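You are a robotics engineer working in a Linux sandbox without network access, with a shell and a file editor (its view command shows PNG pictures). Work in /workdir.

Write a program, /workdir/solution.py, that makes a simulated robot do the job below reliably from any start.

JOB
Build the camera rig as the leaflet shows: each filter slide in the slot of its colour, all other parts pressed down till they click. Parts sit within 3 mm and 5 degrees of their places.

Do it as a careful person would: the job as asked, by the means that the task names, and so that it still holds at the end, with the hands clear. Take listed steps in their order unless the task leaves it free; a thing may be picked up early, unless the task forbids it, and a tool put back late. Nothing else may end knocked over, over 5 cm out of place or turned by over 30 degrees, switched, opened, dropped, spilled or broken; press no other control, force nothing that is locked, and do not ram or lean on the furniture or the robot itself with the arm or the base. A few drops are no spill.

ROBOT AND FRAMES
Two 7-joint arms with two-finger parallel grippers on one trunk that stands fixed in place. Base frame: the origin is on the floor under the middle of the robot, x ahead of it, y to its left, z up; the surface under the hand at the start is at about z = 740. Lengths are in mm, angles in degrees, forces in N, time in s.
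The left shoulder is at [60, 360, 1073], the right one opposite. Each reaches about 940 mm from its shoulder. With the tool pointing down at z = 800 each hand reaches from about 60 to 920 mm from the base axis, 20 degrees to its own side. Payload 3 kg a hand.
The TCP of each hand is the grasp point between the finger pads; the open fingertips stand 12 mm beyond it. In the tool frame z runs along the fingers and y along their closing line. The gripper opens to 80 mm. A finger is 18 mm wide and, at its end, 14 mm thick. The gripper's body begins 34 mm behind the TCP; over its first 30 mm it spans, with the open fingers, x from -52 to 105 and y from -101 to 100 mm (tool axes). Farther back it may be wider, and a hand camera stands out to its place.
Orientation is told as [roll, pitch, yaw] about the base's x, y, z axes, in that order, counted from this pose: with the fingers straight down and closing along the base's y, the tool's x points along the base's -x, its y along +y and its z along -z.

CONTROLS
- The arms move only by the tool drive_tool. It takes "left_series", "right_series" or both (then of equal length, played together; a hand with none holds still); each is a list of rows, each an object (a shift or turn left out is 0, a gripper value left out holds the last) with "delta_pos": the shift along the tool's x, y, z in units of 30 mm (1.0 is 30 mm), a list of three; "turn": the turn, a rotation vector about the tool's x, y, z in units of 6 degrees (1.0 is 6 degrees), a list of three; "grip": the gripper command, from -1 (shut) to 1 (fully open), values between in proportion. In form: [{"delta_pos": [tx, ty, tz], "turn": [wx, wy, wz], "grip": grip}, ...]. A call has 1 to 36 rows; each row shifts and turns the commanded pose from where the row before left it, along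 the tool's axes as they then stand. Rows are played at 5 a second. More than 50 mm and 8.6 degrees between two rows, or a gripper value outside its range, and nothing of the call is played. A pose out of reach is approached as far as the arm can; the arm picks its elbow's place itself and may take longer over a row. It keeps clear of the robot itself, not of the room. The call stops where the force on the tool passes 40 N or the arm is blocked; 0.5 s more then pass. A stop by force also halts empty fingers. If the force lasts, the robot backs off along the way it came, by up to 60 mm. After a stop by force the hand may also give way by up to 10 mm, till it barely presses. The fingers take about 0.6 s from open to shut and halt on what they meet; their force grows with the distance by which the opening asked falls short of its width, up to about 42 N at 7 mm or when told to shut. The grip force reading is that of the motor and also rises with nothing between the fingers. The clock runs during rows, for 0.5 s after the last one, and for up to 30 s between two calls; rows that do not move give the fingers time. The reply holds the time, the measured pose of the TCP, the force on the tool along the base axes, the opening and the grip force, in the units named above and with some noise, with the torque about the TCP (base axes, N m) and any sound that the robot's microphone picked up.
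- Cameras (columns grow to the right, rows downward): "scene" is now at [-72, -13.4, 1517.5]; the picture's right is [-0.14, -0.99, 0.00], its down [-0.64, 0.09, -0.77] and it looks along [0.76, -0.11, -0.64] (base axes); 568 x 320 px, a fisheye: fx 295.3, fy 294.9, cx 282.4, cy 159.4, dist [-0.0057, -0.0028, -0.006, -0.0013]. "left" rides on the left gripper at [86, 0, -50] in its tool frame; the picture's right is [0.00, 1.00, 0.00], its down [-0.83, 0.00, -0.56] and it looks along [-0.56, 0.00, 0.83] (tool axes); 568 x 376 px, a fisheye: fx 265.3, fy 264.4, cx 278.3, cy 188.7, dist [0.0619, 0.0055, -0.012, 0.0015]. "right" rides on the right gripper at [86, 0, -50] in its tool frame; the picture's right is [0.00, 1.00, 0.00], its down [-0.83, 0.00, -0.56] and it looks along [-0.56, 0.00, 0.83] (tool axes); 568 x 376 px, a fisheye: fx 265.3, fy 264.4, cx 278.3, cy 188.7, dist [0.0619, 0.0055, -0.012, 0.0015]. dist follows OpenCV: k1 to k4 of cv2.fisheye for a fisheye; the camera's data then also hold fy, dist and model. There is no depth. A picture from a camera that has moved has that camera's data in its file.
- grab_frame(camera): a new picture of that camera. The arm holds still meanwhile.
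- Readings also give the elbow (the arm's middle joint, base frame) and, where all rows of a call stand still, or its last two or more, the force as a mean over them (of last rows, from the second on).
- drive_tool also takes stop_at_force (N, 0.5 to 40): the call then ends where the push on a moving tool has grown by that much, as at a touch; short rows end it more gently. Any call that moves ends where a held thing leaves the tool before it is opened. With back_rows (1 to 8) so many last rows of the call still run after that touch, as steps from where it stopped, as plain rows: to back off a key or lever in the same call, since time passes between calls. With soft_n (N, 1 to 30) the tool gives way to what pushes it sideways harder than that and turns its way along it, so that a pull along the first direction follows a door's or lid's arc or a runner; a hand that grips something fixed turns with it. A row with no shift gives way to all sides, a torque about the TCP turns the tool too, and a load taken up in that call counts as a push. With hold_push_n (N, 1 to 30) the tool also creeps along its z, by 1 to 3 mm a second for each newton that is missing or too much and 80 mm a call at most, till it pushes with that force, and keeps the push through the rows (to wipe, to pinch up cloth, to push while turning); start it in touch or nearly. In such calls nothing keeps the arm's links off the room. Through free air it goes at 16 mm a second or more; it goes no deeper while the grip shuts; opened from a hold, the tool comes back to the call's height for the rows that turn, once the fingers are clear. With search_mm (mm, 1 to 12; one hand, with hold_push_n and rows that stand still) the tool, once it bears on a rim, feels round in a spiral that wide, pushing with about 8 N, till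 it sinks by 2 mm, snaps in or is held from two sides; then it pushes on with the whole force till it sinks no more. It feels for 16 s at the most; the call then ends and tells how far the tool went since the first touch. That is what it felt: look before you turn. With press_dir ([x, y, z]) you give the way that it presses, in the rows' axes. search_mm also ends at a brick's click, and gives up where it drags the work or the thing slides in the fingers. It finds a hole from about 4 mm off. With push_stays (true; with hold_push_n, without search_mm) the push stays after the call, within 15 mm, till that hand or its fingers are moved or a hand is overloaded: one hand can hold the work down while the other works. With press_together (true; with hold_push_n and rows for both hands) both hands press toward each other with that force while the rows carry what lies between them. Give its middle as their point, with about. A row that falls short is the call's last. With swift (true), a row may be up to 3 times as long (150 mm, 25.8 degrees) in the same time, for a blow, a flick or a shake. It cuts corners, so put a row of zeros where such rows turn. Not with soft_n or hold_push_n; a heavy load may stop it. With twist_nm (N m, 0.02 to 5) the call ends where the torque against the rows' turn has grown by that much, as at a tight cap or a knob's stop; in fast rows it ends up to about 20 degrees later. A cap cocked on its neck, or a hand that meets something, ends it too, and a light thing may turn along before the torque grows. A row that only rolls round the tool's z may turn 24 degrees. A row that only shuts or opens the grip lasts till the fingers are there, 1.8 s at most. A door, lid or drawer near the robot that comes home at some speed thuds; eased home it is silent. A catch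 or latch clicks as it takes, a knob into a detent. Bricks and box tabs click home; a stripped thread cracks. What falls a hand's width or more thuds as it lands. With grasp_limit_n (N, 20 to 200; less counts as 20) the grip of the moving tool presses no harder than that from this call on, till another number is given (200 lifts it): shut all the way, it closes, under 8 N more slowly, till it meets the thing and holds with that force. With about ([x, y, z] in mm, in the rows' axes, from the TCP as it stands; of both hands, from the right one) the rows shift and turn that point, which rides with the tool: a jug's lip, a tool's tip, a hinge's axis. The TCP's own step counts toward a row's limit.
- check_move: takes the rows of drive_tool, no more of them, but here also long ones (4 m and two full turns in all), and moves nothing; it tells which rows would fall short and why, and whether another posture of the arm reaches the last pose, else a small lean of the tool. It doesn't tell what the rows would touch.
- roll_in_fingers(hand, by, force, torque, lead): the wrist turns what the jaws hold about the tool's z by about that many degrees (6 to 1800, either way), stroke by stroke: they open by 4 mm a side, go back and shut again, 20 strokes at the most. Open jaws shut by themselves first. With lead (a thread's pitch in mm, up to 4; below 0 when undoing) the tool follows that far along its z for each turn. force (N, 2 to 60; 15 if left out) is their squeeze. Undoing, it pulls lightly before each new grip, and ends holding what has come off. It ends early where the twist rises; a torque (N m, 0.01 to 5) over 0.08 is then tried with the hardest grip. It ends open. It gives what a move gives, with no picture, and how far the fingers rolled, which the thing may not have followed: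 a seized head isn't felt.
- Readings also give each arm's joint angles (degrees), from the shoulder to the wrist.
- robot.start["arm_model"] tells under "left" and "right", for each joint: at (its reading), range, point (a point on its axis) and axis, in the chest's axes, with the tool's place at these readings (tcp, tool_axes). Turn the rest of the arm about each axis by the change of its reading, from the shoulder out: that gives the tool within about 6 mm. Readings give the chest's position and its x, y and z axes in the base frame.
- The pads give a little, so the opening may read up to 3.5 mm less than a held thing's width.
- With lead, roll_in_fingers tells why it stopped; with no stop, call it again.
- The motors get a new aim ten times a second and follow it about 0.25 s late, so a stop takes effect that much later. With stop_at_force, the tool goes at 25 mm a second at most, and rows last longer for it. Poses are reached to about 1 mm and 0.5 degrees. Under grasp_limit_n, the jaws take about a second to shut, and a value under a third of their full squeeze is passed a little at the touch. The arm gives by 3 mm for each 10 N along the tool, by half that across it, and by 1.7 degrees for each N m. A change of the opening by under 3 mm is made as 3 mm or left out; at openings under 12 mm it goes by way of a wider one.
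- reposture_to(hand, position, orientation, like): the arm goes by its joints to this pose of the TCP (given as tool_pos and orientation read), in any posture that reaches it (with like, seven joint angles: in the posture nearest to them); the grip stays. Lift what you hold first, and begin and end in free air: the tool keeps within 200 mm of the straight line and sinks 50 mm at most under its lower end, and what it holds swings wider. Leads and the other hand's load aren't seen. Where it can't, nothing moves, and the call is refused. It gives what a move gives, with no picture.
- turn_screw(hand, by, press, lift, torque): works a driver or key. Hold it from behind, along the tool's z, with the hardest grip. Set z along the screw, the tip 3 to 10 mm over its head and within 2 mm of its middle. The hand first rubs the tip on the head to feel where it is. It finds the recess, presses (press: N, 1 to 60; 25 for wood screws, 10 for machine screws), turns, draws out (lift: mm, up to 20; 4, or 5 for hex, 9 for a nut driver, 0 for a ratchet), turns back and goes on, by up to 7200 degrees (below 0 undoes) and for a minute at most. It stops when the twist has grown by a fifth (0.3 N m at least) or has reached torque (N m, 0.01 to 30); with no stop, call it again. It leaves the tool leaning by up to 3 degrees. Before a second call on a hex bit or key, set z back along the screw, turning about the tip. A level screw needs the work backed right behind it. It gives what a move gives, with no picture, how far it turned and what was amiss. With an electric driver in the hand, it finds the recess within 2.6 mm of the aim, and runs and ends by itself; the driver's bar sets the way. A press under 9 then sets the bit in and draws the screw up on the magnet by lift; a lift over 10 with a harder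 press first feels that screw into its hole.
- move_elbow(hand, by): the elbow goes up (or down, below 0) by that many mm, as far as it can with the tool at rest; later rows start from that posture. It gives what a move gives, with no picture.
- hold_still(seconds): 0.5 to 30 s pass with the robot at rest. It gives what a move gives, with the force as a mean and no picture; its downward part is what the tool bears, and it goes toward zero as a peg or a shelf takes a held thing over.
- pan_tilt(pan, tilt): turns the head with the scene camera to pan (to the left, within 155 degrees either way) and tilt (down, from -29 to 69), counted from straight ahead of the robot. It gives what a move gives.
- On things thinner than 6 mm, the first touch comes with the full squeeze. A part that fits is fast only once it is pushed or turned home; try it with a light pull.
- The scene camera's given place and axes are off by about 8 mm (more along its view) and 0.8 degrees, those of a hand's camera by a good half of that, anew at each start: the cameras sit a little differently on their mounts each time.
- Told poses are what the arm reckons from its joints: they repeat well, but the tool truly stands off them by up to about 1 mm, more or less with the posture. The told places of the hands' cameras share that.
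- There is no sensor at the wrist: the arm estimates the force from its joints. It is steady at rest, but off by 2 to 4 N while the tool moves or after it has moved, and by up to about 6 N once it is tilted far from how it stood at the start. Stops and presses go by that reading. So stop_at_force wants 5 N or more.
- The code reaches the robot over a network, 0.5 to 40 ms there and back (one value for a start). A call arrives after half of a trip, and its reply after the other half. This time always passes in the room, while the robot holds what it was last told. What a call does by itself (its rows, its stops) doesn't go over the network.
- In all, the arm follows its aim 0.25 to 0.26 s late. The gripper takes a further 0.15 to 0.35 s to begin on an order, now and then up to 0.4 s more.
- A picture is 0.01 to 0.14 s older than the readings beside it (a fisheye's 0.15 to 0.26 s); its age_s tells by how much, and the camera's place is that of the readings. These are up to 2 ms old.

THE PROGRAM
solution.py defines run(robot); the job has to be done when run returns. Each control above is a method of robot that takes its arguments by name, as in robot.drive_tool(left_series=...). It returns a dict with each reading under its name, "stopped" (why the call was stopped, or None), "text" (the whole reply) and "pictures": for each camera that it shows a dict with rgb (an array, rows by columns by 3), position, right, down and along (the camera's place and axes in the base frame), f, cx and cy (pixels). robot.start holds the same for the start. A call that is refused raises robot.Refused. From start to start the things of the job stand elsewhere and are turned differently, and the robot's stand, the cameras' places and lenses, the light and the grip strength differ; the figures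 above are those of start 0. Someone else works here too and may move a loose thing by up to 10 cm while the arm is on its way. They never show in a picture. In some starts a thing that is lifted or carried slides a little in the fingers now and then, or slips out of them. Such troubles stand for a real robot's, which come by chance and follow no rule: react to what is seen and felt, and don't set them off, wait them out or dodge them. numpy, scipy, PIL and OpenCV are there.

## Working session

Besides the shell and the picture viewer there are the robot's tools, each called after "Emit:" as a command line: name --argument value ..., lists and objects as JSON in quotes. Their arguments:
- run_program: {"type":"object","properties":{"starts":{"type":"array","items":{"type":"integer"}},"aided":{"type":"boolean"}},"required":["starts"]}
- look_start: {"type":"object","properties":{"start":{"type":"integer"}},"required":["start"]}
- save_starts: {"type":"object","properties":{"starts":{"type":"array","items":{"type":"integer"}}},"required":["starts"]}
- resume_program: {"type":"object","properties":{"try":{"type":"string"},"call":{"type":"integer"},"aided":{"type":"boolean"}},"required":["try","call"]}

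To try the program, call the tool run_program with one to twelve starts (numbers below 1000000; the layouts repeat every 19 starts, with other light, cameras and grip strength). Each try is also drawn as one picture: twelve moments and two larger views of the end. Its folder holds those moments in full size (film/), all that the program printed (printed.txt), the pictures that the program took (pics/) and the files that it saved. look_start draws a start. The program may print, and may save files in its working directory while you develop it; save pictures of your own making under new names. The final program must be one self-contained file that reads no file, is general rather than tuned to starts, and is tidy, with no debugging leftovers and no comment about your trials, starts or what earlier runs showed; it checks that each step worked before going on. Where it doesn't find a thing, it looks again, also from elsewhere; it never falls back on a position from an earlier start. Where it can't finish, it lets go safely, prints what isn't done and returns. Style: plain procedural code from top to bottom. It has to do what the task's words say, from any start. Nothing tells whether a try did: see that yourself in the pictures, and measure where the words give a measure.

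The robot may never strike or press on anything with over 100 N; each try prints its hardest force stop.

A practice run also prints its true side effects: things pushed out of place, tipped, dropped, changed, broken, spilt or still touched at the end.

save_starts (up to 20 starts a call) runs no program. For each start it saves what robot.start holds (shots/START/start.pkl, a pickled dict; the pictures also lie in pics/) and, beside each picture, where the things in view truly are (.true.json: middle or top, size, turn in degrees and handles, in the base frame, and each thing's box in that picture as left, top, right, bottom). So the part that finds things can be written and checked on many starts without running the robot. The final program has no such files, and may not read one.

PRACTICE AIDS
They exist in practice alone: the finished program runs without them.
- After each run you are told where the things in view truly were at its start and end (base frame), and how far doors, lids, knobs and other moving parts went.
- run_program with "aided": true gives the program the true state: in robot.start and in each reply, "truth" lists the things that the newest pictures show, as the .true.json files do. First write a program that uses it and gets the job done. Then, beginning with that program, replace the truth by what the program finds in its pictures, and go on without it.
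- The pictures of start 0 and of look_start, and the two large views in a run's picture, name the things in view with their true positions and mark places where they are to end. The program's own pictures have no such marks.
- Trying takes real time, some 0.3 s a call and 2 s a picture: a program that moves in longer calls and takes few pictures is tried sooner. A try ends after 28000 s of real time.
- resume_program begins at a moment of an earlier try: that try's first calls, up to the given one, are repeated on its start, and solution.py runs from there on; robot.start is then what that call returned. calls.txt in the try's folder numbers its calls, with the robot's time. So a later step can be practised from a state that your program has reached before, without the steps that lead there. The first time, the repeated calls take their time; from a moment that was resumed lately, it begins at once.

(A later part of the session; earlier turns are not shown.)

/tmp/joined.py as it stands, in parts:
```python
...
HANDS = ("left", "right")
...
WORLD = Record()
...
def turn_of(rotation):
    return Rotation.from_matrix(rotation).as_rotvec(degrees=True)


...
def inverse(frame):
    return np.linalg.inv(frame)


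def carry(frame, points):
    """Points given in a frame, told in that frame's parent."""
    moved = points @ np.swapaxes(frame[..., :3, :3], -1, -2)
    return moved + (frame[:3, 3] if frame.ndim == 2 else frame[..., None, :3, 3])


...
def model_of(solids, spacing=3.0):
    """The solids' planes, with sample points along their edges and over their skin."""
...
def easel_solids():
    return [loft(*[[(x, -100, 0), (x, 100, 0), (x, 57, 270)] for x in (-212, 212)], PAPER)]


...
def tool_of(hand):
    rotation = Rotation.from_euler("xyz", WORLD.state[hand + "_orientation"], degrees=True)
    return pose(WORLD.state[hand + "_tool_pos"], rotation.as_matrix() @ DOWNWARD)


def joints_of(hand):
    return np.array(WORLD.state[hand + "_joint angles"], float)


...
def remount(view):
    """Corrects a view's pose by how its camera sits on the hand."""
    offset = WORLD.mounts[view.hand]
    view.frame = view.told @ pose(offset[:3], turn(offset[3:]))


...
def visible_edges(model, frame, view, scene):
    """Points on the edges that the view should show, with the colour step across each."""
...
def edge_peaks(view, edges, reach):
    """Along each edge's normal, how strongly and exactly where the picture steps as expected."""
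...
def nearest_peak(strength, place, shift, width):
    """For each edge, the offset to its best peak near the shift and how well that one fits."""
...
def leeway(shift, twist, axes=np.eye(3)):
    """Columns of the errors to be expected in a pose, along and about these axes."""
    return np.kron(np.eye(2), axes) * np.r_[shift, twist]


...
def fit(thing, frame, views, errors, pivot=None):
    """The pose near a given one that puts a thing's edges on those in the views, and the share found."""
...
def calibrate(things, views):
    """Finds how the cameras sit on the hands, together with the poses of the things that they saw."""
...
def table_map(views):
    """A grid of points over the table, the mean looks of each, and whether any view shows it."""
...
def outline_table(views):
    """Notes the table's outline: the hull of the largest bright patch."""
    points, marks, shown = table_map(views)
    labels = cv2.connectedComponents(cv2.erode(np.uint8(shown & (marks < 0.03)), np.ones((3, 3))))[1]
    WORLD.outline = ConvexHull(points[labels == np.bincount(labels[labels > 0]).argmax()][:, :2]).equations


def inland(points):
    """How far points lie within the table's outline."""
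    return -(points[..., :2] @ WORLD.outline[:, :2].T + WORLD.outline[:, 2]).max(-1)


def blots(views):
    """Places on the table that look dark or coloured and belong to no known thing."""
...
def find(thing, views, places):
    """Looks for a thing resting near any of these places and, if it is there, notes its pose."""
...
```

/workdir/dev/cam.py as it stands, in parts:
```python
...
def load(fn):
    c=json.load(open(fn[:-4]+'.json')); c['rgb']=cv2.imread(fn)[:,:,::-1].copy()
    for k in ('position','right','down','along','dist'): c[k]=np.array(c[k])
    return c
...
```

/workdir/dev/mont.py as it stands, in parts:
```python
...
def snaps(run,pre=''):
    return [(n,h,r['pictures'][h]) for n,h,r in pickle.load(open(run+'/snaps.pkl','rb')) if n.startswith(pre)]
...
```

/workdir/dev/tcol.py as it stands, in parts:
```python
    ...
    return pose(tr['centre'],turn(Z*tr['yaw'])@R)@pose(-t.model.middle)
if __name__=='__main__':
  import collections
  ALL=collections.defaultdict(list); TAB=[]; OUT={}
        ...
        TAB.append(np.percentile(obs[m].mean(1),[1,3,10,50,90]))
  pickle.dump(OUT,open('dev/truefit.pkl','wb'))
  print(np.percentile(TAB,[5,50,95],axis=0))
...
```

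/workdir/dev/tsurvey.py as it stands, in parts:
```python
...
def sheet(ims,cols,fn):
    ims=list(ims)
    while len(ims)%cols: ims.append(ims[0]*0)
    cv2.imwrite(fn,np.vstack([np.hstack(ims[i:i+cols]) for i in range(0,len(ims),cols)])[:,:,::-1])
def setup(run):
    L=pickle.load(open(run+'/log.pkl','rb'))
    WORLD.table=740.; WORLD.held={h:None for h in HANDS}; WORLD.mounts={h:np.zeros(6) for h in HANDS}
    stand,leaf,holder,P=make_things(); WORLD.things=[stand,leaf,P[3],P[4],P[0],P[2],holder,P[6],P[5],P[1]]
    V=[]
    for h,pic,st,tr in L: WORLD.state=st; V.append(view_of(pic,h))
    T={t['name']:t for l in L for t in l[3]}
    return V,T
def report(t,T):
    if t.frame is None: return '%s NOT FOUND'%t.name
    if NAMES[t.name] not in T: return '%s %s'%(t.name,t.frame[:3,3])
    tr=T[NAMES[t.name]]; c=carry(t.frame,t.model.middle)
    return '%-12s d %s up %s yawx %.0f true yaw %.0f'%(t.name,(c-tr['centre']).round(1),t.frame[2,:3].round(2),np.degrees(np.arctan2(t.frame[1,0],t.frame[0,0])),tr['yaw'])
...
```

View /workdir/start0/pics/000_scene.png

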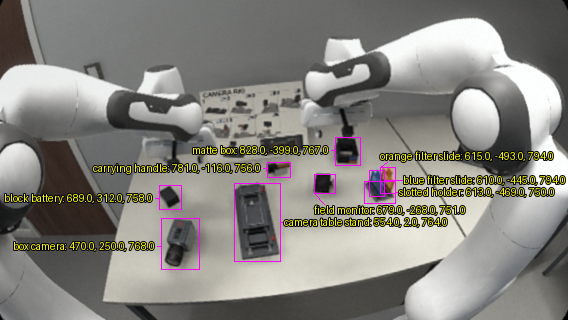

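View /workdir/dev/a.png

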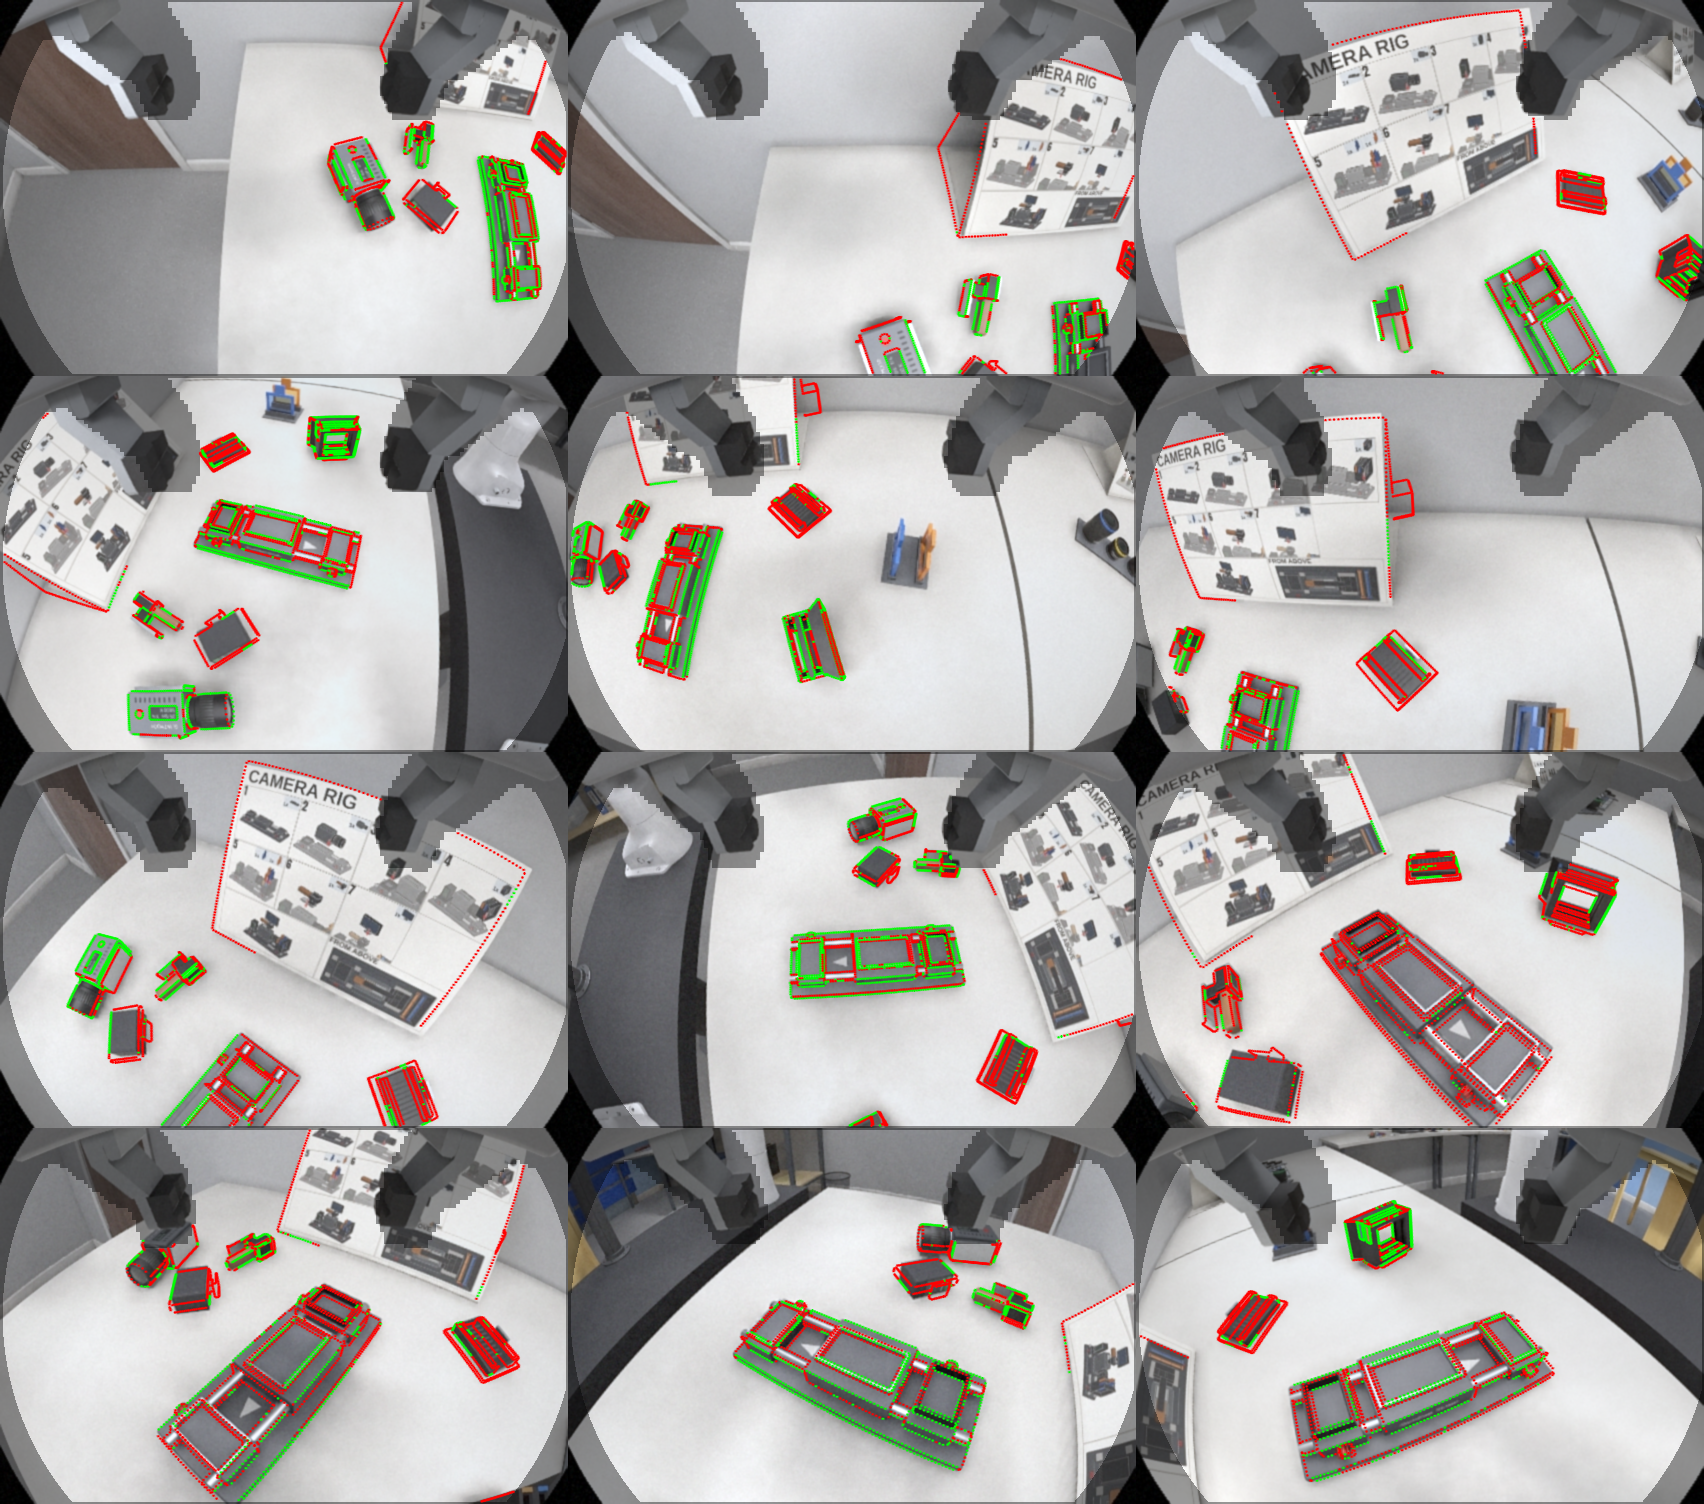

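```bash
cd /workdir && export OMP_NUM_THREADS=1 OPENBLAS_NUM_THREADS=1 && cat > dev/t2.py <<'E'
exec(open('/workdir/dev/tcol.py').read().split("if __name__=='__main__':\n  import coll")[0])
TF=pickle.load(open('dev/truefit.pkl','rb'))
ims=[]
for run in sys.argv[1:]:
    V,T=setup(run); stand,leaf=WORLD.things[:2]
    outline_table(V[:8]); B=blots(V[:8]); find(stand,V[:8],B)
    calibrate([stand],V)
    sup=[]
    for v in V:
        e=visible_edges(stand.model,stand.frame,v,[]) 
        if len(e.pixels)<30: sup.append(0); continue
        _,q=nearest_peak(*edge_peaks(v,e,4),np.zeros(len(e.pixels)),1); sup.append(q@e.weight/e.weight.sum())
    print(run,report(stand,T),np.array(sup)); print('   ',*[WORLD.mounts[h] for h in HANDS],*[TF[run][0][h] for h in HANDS])
    find(leaf,V[:8],blots(V[:8])); leaf.model=model_of(easel_solids(),6)
    P,m,s=table_map(V[:8]); im=np.dstack([m,m,m+0.3*(inland(P)<0)])*255*s[...,None]
    im=cv2.resize(np.clip(im,0,255).astype(np.uint8),None,fx=2,fy=2)
    for b in blots(V[:8]): cv2.circle(im,(int((b[1]/8+95)*2),int(((b[0]-700)/8+95)*2)),4,(255,0,0),1)
    ims.append(im[::-1,::-1])
sheet(ims,4,'dev/a%s.png'%os.environ.get('K',''))
E
(K=1 python3 dev/t2.py runs/008_start0 runs/008_start1 runs/009_start{2,3,4,5,6} > /tmp/o1 & K=2 python3 dev/t2.py runs/009_start{7,8,9,10,11,12,13} > /tmp/o2; wait; cat /tmp/o1 /tmp/o2)
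```

```text
runs/008_start0 stand        d [-0.5  1.1  0.3] up [ 0. -0.  1.] yawx 3 true yaw 3 [0.59 0.6  0.65 0.6  0.54 0.58 0.64 0.52 0.43 0.51 0.41 0.47 0.5  0.42]
    [ 5.21  2.49 -2.31 -0.46 -0.85 -0.5 ] [ 1.27  0.3  -0.89  0.05 -0.4  -0.06] [ 4.78  3.31 -2.18 -0.35 -0.75 -0.5 ] [ 1.   -0.32 -0.6  -0.06 -0.35 -0.04]
runs/008_start1 stand        d [-0.7  0.1  0.8] up [ 0. -0.  1.] yawx 162 true yaw 162 [0.48 0.51 0.52 0.49 0.54 0.5  0.45 0.55 0.37 0.43 0.53 0.42 0.48 0.47]
    [ 0.76 -4.54 -8.02  0.28 -0.52  0.04] [-2.   -0.    4.71 -0.47  0.21  0.04] [ 1.81 -5.91 -7.4   0.15 -0.61  0.02] [-2.92  0.18  6.33 -0.41  0.38  0.1 ]
runs/009_start2 stand        d [-0.3  0.2 -0.2] up [ 0.   -0.01  1.  ] yawx 86 true yaw 86 [0.49 0.54 0.61 0.53 0.43 0.49 0.53 0.46 0.47 0.5  0.42 0.56 0.63 0.52]
    [-0.22  2.1  -6.47  0.14  0.27 -0.11] [-1.73 -0.1  -2.44 -0.14 -0.23 -0.18] [ 0.58  1.7  -6.39  0.05  0.14 -0.18] [-1.74  0.27 -2.16 -0.07 -0.22 -0.15]
runs/009_start3 stand        d [-1.2  0.3  0.1] up [-0. -0.  1.] yawx 42 true yaw 42 [0.59 0.6  0.65 0.63 0.55 0.65 0.58 0.48 0.59 0.46 0.43 0.56 0.62 0.58]
    [ 3.04  0.79 -0.39 -0.05  0.67 -0.07] [-3.84 -0.99 -5.12 -0.52  0.12  0.04] [ 3.46  1.11 -0.58 -0.02  0.66 -0.13] [-3.14 -1.45 -5.99 -0.64  0.05  0.03]
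runs/009_start4 stand        d [-0.9  0.8 -0.3] up [0. 0. 1.] yawx -171 true yaw -171 [0.57 0.6  0.56 0.55 0.58 0.56 0.39 0.58 0.5  0.55 0.53 0.47 0.54 0.52]
    [ 2.3   3.07 -0.72  0.32 -0.13 -0.71] [ 1.1   2.47  1.57 -0.22 -0.3  -0.3 ] [ 2.56  2.44 -0.57  0.18 -0.18 -0.71] [ 0.54  3.12  1.14 -0.18 -0.21 -0.3 ]
runs/009_start5 stand        d [-1.1  2.6  1.1] up [-0.01  0.    1.  ] yawx 174 true yaw 174 [0.53 0.57 0.6  0.5  0.51 0.45 0.26 0.57 0.06 0.31 0.59 0.43 0.58 0.2 ]
    [-4.67  3.54  5.97 -0.55  0.08  0.3 ] [-3.95  1.53 -2.43  0.96  0.31 -0.09] [-4.61  4.72  7.94 -0.62 -0.05  0.14] [-2.28 -3.56 -4.34  0.47 -0.15  0.05]
runs/009_start6 stand        d [ 0.7  0.5 -1.3] up [-0.  0.  1.] yawx -137 true yaw -137 [0.59 0.47 0.   0.57 0.52 0.   0.58 0.48 0.41 0.62 0.47 0.46 0.51 0.38]
    [-2.21 -0.57 12.85 -0.51  0.73  0.34] [ 4.9  -3.14  3.96 -0.23  0.32 -0.31] [-0.44  0.81 12.62 -0.38  0.48  0.14] [ 5.23 -2.54  2.99 -0.22  0.28 -0.31]
runs/009_start7 stand        d [-0.8  1.  -0.1] up [ 0. -0.  1.] yawx 127 true yaw 127 [0.61 0.57 0.65 0.61 0.58 0.58 0.61 0.58 0.53 0.58 0.52 0.47 0.59 0.56]
    [-3.72  2.97  5.23 -0.33  0.08  0.3 ] [ -0.18  -0.85 -10.13   0.08  -0.19   0.24] [-3.42  2.63  5.24 -0.42  0.03  0.29] [  0.01  -0.84 -10.47   0.02  -0.22   0.26]
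runs/009_start8 stand        d [0.3 0.1 2.2] up [-0.  0.  1.] yawx -91 true yaw -91 [0.53 0.57 0.53 0.55 0.54 0.56 0.57 0.61 0.55 0.59 0.49 0.42 0.57 0.58]
    [-1.01  1.26  0.95  0.15 -0.    0.11] [-0.55 -2.    5.59 -0.24  0.2   0.37] [-0.82 -0.71  2.04 -0.01 -0.02  0.06] [-0.3  -3.41  6.45 -0.32  0.15  0.43]
runs/009_start9 stand        d [ 0.1 -0.2  0.4] up [ 0. -0.  1.] yawx 117 true yaw 117 [0.51 0.5  0.58 0.6  0.58 0.64 0.6  0.55 0.53 0.63 0.59 0.49 0.57 0.57]
    [-2.22  1.06  2.01  0.27  0.07 -0.37] [-5.41  6.09 -7.34 -0.36  0.3  -0.11] [-1.79  0.66  1.95  0.15 -0.01 -0.39] [-4.82  6.56 -7.91 -0.35  0.2  -0.13]
runs/009_start10 stand        d [-0.4 -0.   0.2] up [0. 0. 1.] yawx 159 true yaw 159 [0.57 0.66 0.58 0.58 0.55 0.54 0.49 0.58 0.38 0.53 0.5  0.5  0.56 0.46]
    [-1.08  3.56 -4.3  -0.18 -0.08  0.49] [ 1.73  4.55 -6.39 -0.41 -0.15 -0.07] [-0.66  2.55 -4.3  -0.36 -0.15  0.46] [ 1.62  4.81 -6.42 -0.36 -0.12 -0.1 ]
runs/009_start11 stand        d [-0.9  0.7  0.6] up [0.   0.01 1.  ] yawx -39 true yaw -39 [0.57 0.61 0.54 0.56 0.55 0.65 0.62 0.58 0.51 0.62 0.58 0.54 0.61 0.56]
    [ 1.19  4.61 -8.69 -0.38  0.06 -0.04] [-3.51  1.91 -3.82 -0.6   0.02 -0.33] [ 1.65  4.67 -8.74 -0.41  0.   -0.08] [-3.76  2.28 -3.94 -0.58  0.04 -0.29]
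runs/009_start12 stand        d [0.9 0.8 2.5] up [-0.   -0.01  1.  ] yawx -45 true yaw -45 [0.56 0.47 0.66 0.53 0.61 0.65 0.54 0.6  0.32 0.58 0.33 0.49 0.47 0.47]
    [ 0.96  3.22  4.31 -0.11 -0.48 -0.09] [3.11 3.45 3.84 0.04 0.29 0.05] [ 0.6   2.64  3.44 -0.23 -0.38 -0.05] [ 2.98  1.39  4.2  -0.18  0.31  0.11]
runs/009_start13 stand        d [-0.1 -0.9  0.6] up [0.   0.01 1.  ] yawx -124 true yaw -124 [0.53 0.62 0.6  0.6  0.63 0.64 0.59 0.55 0.51 0.58 0.58 0.47 0.56 0.56]
    [-2.84  0.67 -1.   -0.14  0.1  -0.03] [ 3.31 -1.7   0.84 -0.05 -0.33 -0.14] [-2.53 -0.01 -0.7  -0.22  0.07 -0.1 ] [ 3.28 -2.36  1.02 -0.13 -0.34 -0.11]
```

```bash
cd /workdir && export OMP_NUM_THREADS=1 OPENBLAS_NUM_THREADS=1 && cat > dev/t3.py <<'E'
exec(open('/workdir/dev/tcol.py').read().split("if __name__=='__main__':\n  import coll")[0])
TF=pickle.load(open('dev/truefit.pkl','rb'))
for run in sys.argv[1:]:
    V,T=setup(run); stand=WORLD.things[0]; L=pickle.load(open(run+'/log.pkl','rb'))
    WORLD.mounts.update(TF[run][0]); f=TF[run][1]['stand']
    for v,l in zip(V,L):
        remount(v); g,s=fit(stand,f,[v],leeway([5,5,5],[1,1,1]))
        h=v.hand; WORLD.state=l[2]
        print(h,'%.2f'%s,g[:3,3]-f[:3,3],turn_of(g[:3,:3]@f[:3,:3].T),l[1].get('age_s'),joints_of(h),carry(inverse(tool_of(h)),v.told[:3,3]),l[2]['stopped'])
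E
python3 dev/t3.py runs/009_start5 runs/009_start12; sed -n 25,40p runs/009_start5/calls.txt | cut -c1-250
```

```text
left 0.60 [ 0.6  -0.49 -0.97] [-0.25 -0.11 -0.15] 0.193 [  3.3 -10.   -7.3 121.   -2.2  80.8  -3. ] [ 85.52   0.86 -50.86] None
left 0.62 [ 0.46 -0.73 -1.49] [-0.2  -0.03 -0.13] 0.191 [ 1.6 32.1  1.1 65.9 -0.4 85.8  2.6] [ 85.64   0.97 -50.54] None
left 0.66 [-0.19 -0.34  0.  ] [-0.13  0.15 -0.18] 0.206 [ 13.9  42.1  16.8  51.4 -11.3  90.1  -3.2] [ 85.79   0.9  -50.6 ] None
left 0.63 [-0.02 -0.    0.01] [-0.01 -0.03 -0.04] 0.207 [  4.9  -9.   23.7 120.4  -2.4  73.1 -50.6] [ 86.87   1.12 -50.45] None
right 0.64 [ 0.12  0.13 -0.26] [-0.03 -0.22 -0.07] 0.184 [-16.3 -10.1  10.9 121.    0.7  81.1  -6. ] [ 85.58  -0.71 -50.86] None
right 0.62 [ 0.33  0.84 -0.87] [-0.   -0.05 -0.09] 0.183 [ 0.7 32.6  2.6 64.9 -1.2 86.6  3. ] [ 85.66  -1.   -50.86] None
right 0.56 [ 0.33 -0.19  0.83] [-0.58  0.13 -0.2 ] 0.185 [ 13.9  41.2  16.2  53.1 -10.6  88.8  -3.3] [ 86.06  -0.84 -50.48] None
right 0.64 [ 0.06 -0.36  0.41] [-0.06 -0.06 -0.06] 0.209 [  5.8  -8.9  23.  120.3  -2.8  73.2 -50.7] [ 86.89  -0.95 -50.67] None
right 0.60 [ 0.4  -0.72 -0.56] [-0.37 -0.14  0.05] 0.197 [-75.6 -20.3 113.6 121.4  11.2  50.3  80.3] [ 85.05  -0.17 -50.54] None
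right 0.62 [-0.06  0.62 -0.23] [ 0.3  -0.28  0.24] 0.208 [  2.2  -4.8  29.9 140.6   4.1  33.6  -3.2] [ 86.13  -1.28 -50.73] None
right 0.62 [ 0.27  0.09 -0.58] [0.4  0.07 0.05] 0.196 [ -2.8   9.5  26.6 121.5   7.4  49.9 -93.3] [ 87.37  -0.53 -50.78] None
left 0.64 [-0.06 -0.24 -0.32] [-0.66  0.35 -0.17] 0.192 [  5.5  21.5  29.6 106.8  -0.6  53.6 -87. ] [ 87.05   0.18 -50.72] None
left 0.61 [-0.21  0.13 -0.06] [-0.1  -0.05  0.04] 0.193 [  2.    8.4  39.  126.8  -8.3  37.2   5.4] [ 86.18   1.06 -50.65] None
left 0.62 [-0.09  0.88 -0.35] [ 0.36 -0.25 -0.14] 0.208 [ 55.6  19.3  -7.5 106.4  -9.2  54.5  93.2] [ 84.97   0.11 -50.46] None
left 0.61 [ 0.82 -1.14 -1.61] [ 0.13 -0.1   0.08] 0.195 [  2.   -9.9  -6.3 121.1  -1.9  81.   -3.3] [ 85.66   0.58 -50.74] None
left 0.67 [ 1.15  1.29 -1.16] [ 0.09 -0.06  0.05] 0.19 [ 1.5 32.   1.3 66.  -0.7 85.7  2.6] [ 85.26   0.65 -50.9 ] None
left 0.66 [-0.1  -0.52 -0.91] [-0.05 -0.01  0.07] 0.172 [ 14.1  41.9  16.1  51.7 -10.6  89.9  -3.2] [ 85.6    0.78 -50.45] None
left 0.58 [-0.47  0.28 -0.19] [ 0.1  -0.1   0.11] 0.187 [  5.8  -9.1  23.1 120.6  -3.   72.8 -50.5] [ 86.65   1.01 -50.7 ] None
right 0.63 [ 0.52 -0.09  0.3 ] [ 0.11 -0.2   0.07] 0.234 [-16.  -10.3  10.6 121.3   0.7  80.8  -6.1] [ 85.95  -1.17 -50.84] None
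right 0.66 [-0.11  0.02 -0.72] [-0.04  0.15  0.16] 0.223 [ 0.7 32.1  2.7 66.  -1.6 85.6  3.1] [ 85.66  -0.67 -50.88] None
right 0.62 [ 1.06 -1.1   0.01] [ 0.03 -0.1   0.19] 0.245 [ 14.1  41.6  16.1  52.2 -10.6  89.4  -3.2] [ 86.13  -1.12 -50.83] None
right 0.64 [-0.37 -0.49  0.59] [0.13 0.02 0.1 ] 0.213 [  5.9  -9.2  22.9 120.7  -2.8  72.7 -50.7] [ 87.25  -0.71 -50.49] None
right 0.61 [ 0.72 -1.05  0.24] [ 0.09 -0.26  0.08] 0.234 [-63.2 -20.1 100.7 127.3  13.1  49.1  79.5] [ 84.91  -0.45 -50.65] None
right 0.64 [ 0.36  0.22 -0.4 ] [ 0.47 -0.7  -0.02] 0.217 [  3.   -9.9  27.8 145.7   8.   33.4  -5.6] [ 85.96  -0.94 -50.67] None
right 0.60 [-0.27 -1.79  0.03] [0.01 0.05 0.07] 0.234 [  1.7   4.5  19.3 127.2  11.4  49.1 -96.8] [ 87.15  -0.14 -50.97] None
left 0.62 [-0.71  1.14 -0.05] [-0.06  0.16  0.07] 0.186 [  3.1  24.6  36.2 104.5  -5.1  54.8 -83.9] [ 86.95   0.49 -50.84] None
left 0.57 [-0.88  1.06  0.67] [-0.08 -0.02 -0.14] 0.179 [ 11.2   9.   32.7 125.5  -7.8  37.4   5.4] [ 85.8    0.86 -50.85] None
left 0.61 [0.17 1.41 0.72] [ 0.48 -0.8  -0.12] 0.179 [ 57.2  20.4  -6.1 104.5  -9.5  55.1  92.9] [ 85.35  -0.07 -50.42] None
25 31.0 s drive_tool
26 31.0 s grab_frame
27 33.4 s reposture_to
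28 35.6 s reposture_to
29 36.7 s drive_tool
30 36.7 s grab_frame
31 38.6 s reposture_to
32 40.5 s reposture_to
33 41.6 s drive_tool
34 41.6 s grab_frame
35 43.4 s reposture_to
36 45.2 s reposture_to
37 46.3 s drive_tool
38 46.3 s grab_frame
39 48.6 s reposture_to
40 51.0 s reposture_to
```

View /workdir/dev/a1.png

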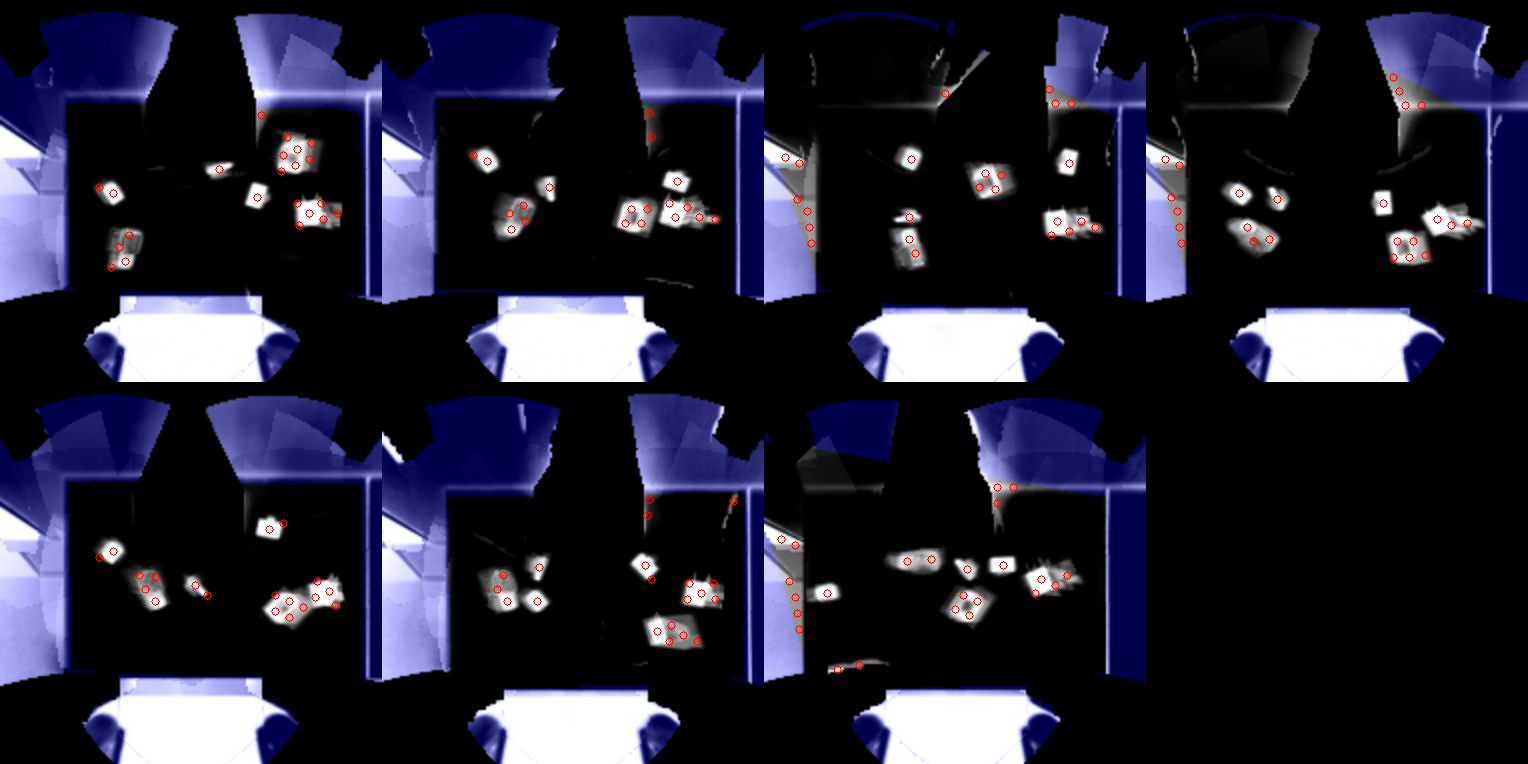

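```bash
cd /workdir && cat dev/mont.py && python3 - <<'E'
import pickle
S=pickle.load(open('runs/006_start3/snaps.pkl','rb'))
print(type(S),len(S)); print([ (s[0] if isinstance(s,(list,tuple)) else s.keys()) for s in S][:60])
E
ls runs/006_start3/pics | head -80
```

```text
import sys,pickle,cv2,numpy as np
def mont(ims,cols,fn,gamma=0.6):
    ims=list(ims)
    while len(ims)%cols: ims.append(ims[0]*0)
    M=np.vstack([np.hstack(ims[i:i+cols]) for i in range(0,len(ims),cols)])
    M=(255*(M/255.)**gamma).astype(np.uint8)
    cv2.imwrite(fn,M[:,:,::-1])
def snaps(run,pre=''):
    return [(n,h,r['pictures'][h]) for n,h,r in pickle.load(open(run+'/snaps.pkl','rb')) if n.startswith(pre)]
if __name__=='__main__':
    S=snaps(sys.argv[1],sys.argv[2]); print([n for n,_,_ in S])
    mont([c['rgb'][::-1,::-1] for _,_,c in S],3,sys.argv[3],float(sys.argv[4]) if len(sys.argv)>4 else 0.6)
<class 'list'> 83
['box camera_54_84', 'box camera_99_52', 'box camera_144_84', 'box camera_189_52', 'box camera_234_38', 'box camera_279_52', 'box camera_324_38', 'box camera_369_52', 'box camera_54_38', 'box camera_144_38', 'block battery_48_84', 'block battery_93_52', 'block battery_138_84', 'block battery_183_52', 'block battery_228_38', 'block battery_273_52', 'block battery_318_38', 'block battery_363_52', 'block battery_48_38', 'block battery_138_38', 'carrying handle_-154_84', 'carrying handle_-109_52', 'carrying handle_-64_84', 'carrying handle_-19_52', 'carrying handle_26_38', 'carrying handle_71_52', 'carrying handle_116_38', 'carrying handle_161_52', 'carrying handle_-154_38', 'carrying handle_-64_38', 'standl100_132_84', 'standl0_132_84', 'standl-100_132_84', 'standl-80_42_40', 'standl-60_87_45', 'standl0_132_35', 'standl60_177_45', 'standl80_222_40', 'standl60_267_45', 'standl0_312_35',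 'standl-60_357_45', 'standl0_42_80', 'standr100_132_84', 'standr0_132_84', 'standr-100_132_84', 'standr-80_42_40', 'standr-60_87_45', 'standr0_132_35', 'standr60_177_45', 'standr60_267_45', 'standr0_312_35', 'standr-60_357_45', 'standr0_42_80', 'field monitor_5_84', 'field monitor_50_52', 'field monitor_95_84', 'field monitor_140_52', 'field monitor_185_38', 'field monitor_230_52', 'field monitor_275_38']
000_left.json
000_left.png
000_right.json
000_right.png
000_scene.json
000_scene.png
005_left.json
005_left.png
010_left.json
010_left.png
015_left.json
015_left.png
020_left.json
020_left.png
025_left.json
025_left.png
029_left.json
029_left.png
034_left.json
034_left.png
039_left.json
039_left.png
044_left.json
044_left.png
049_left.json
049_left.png
054_left.json
054_left.png
059_left.json
059_left.png
064_left.json
064_left.png
069_left.json
069_left.png
074_left.json
074_left.png
078_left.json
078_left.png
083_left.json
083_left.png
088_left.json
088_left.png
093_left.json
093_left.png
097_left.json
097_left.png
103_left.json
103_left.png
107_left.json
107_left.png
112_left.json
112_left.png
116_left.json
116_left.png
121_left.json
121_left.png
126_left.json
126_left.png
130_left.json
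130_left.png
135_left.json
135_left.png
139_left.json
139_left.png
144_left.json
144_left.png
148_left.json
148_left.png
153_left.json
153_left.png
157_left.json
157_left.png
162_left.json
162_left.png
166_left.json
166_left.png
171_left.json
171_left.png
175_left.json
175_left.png
```

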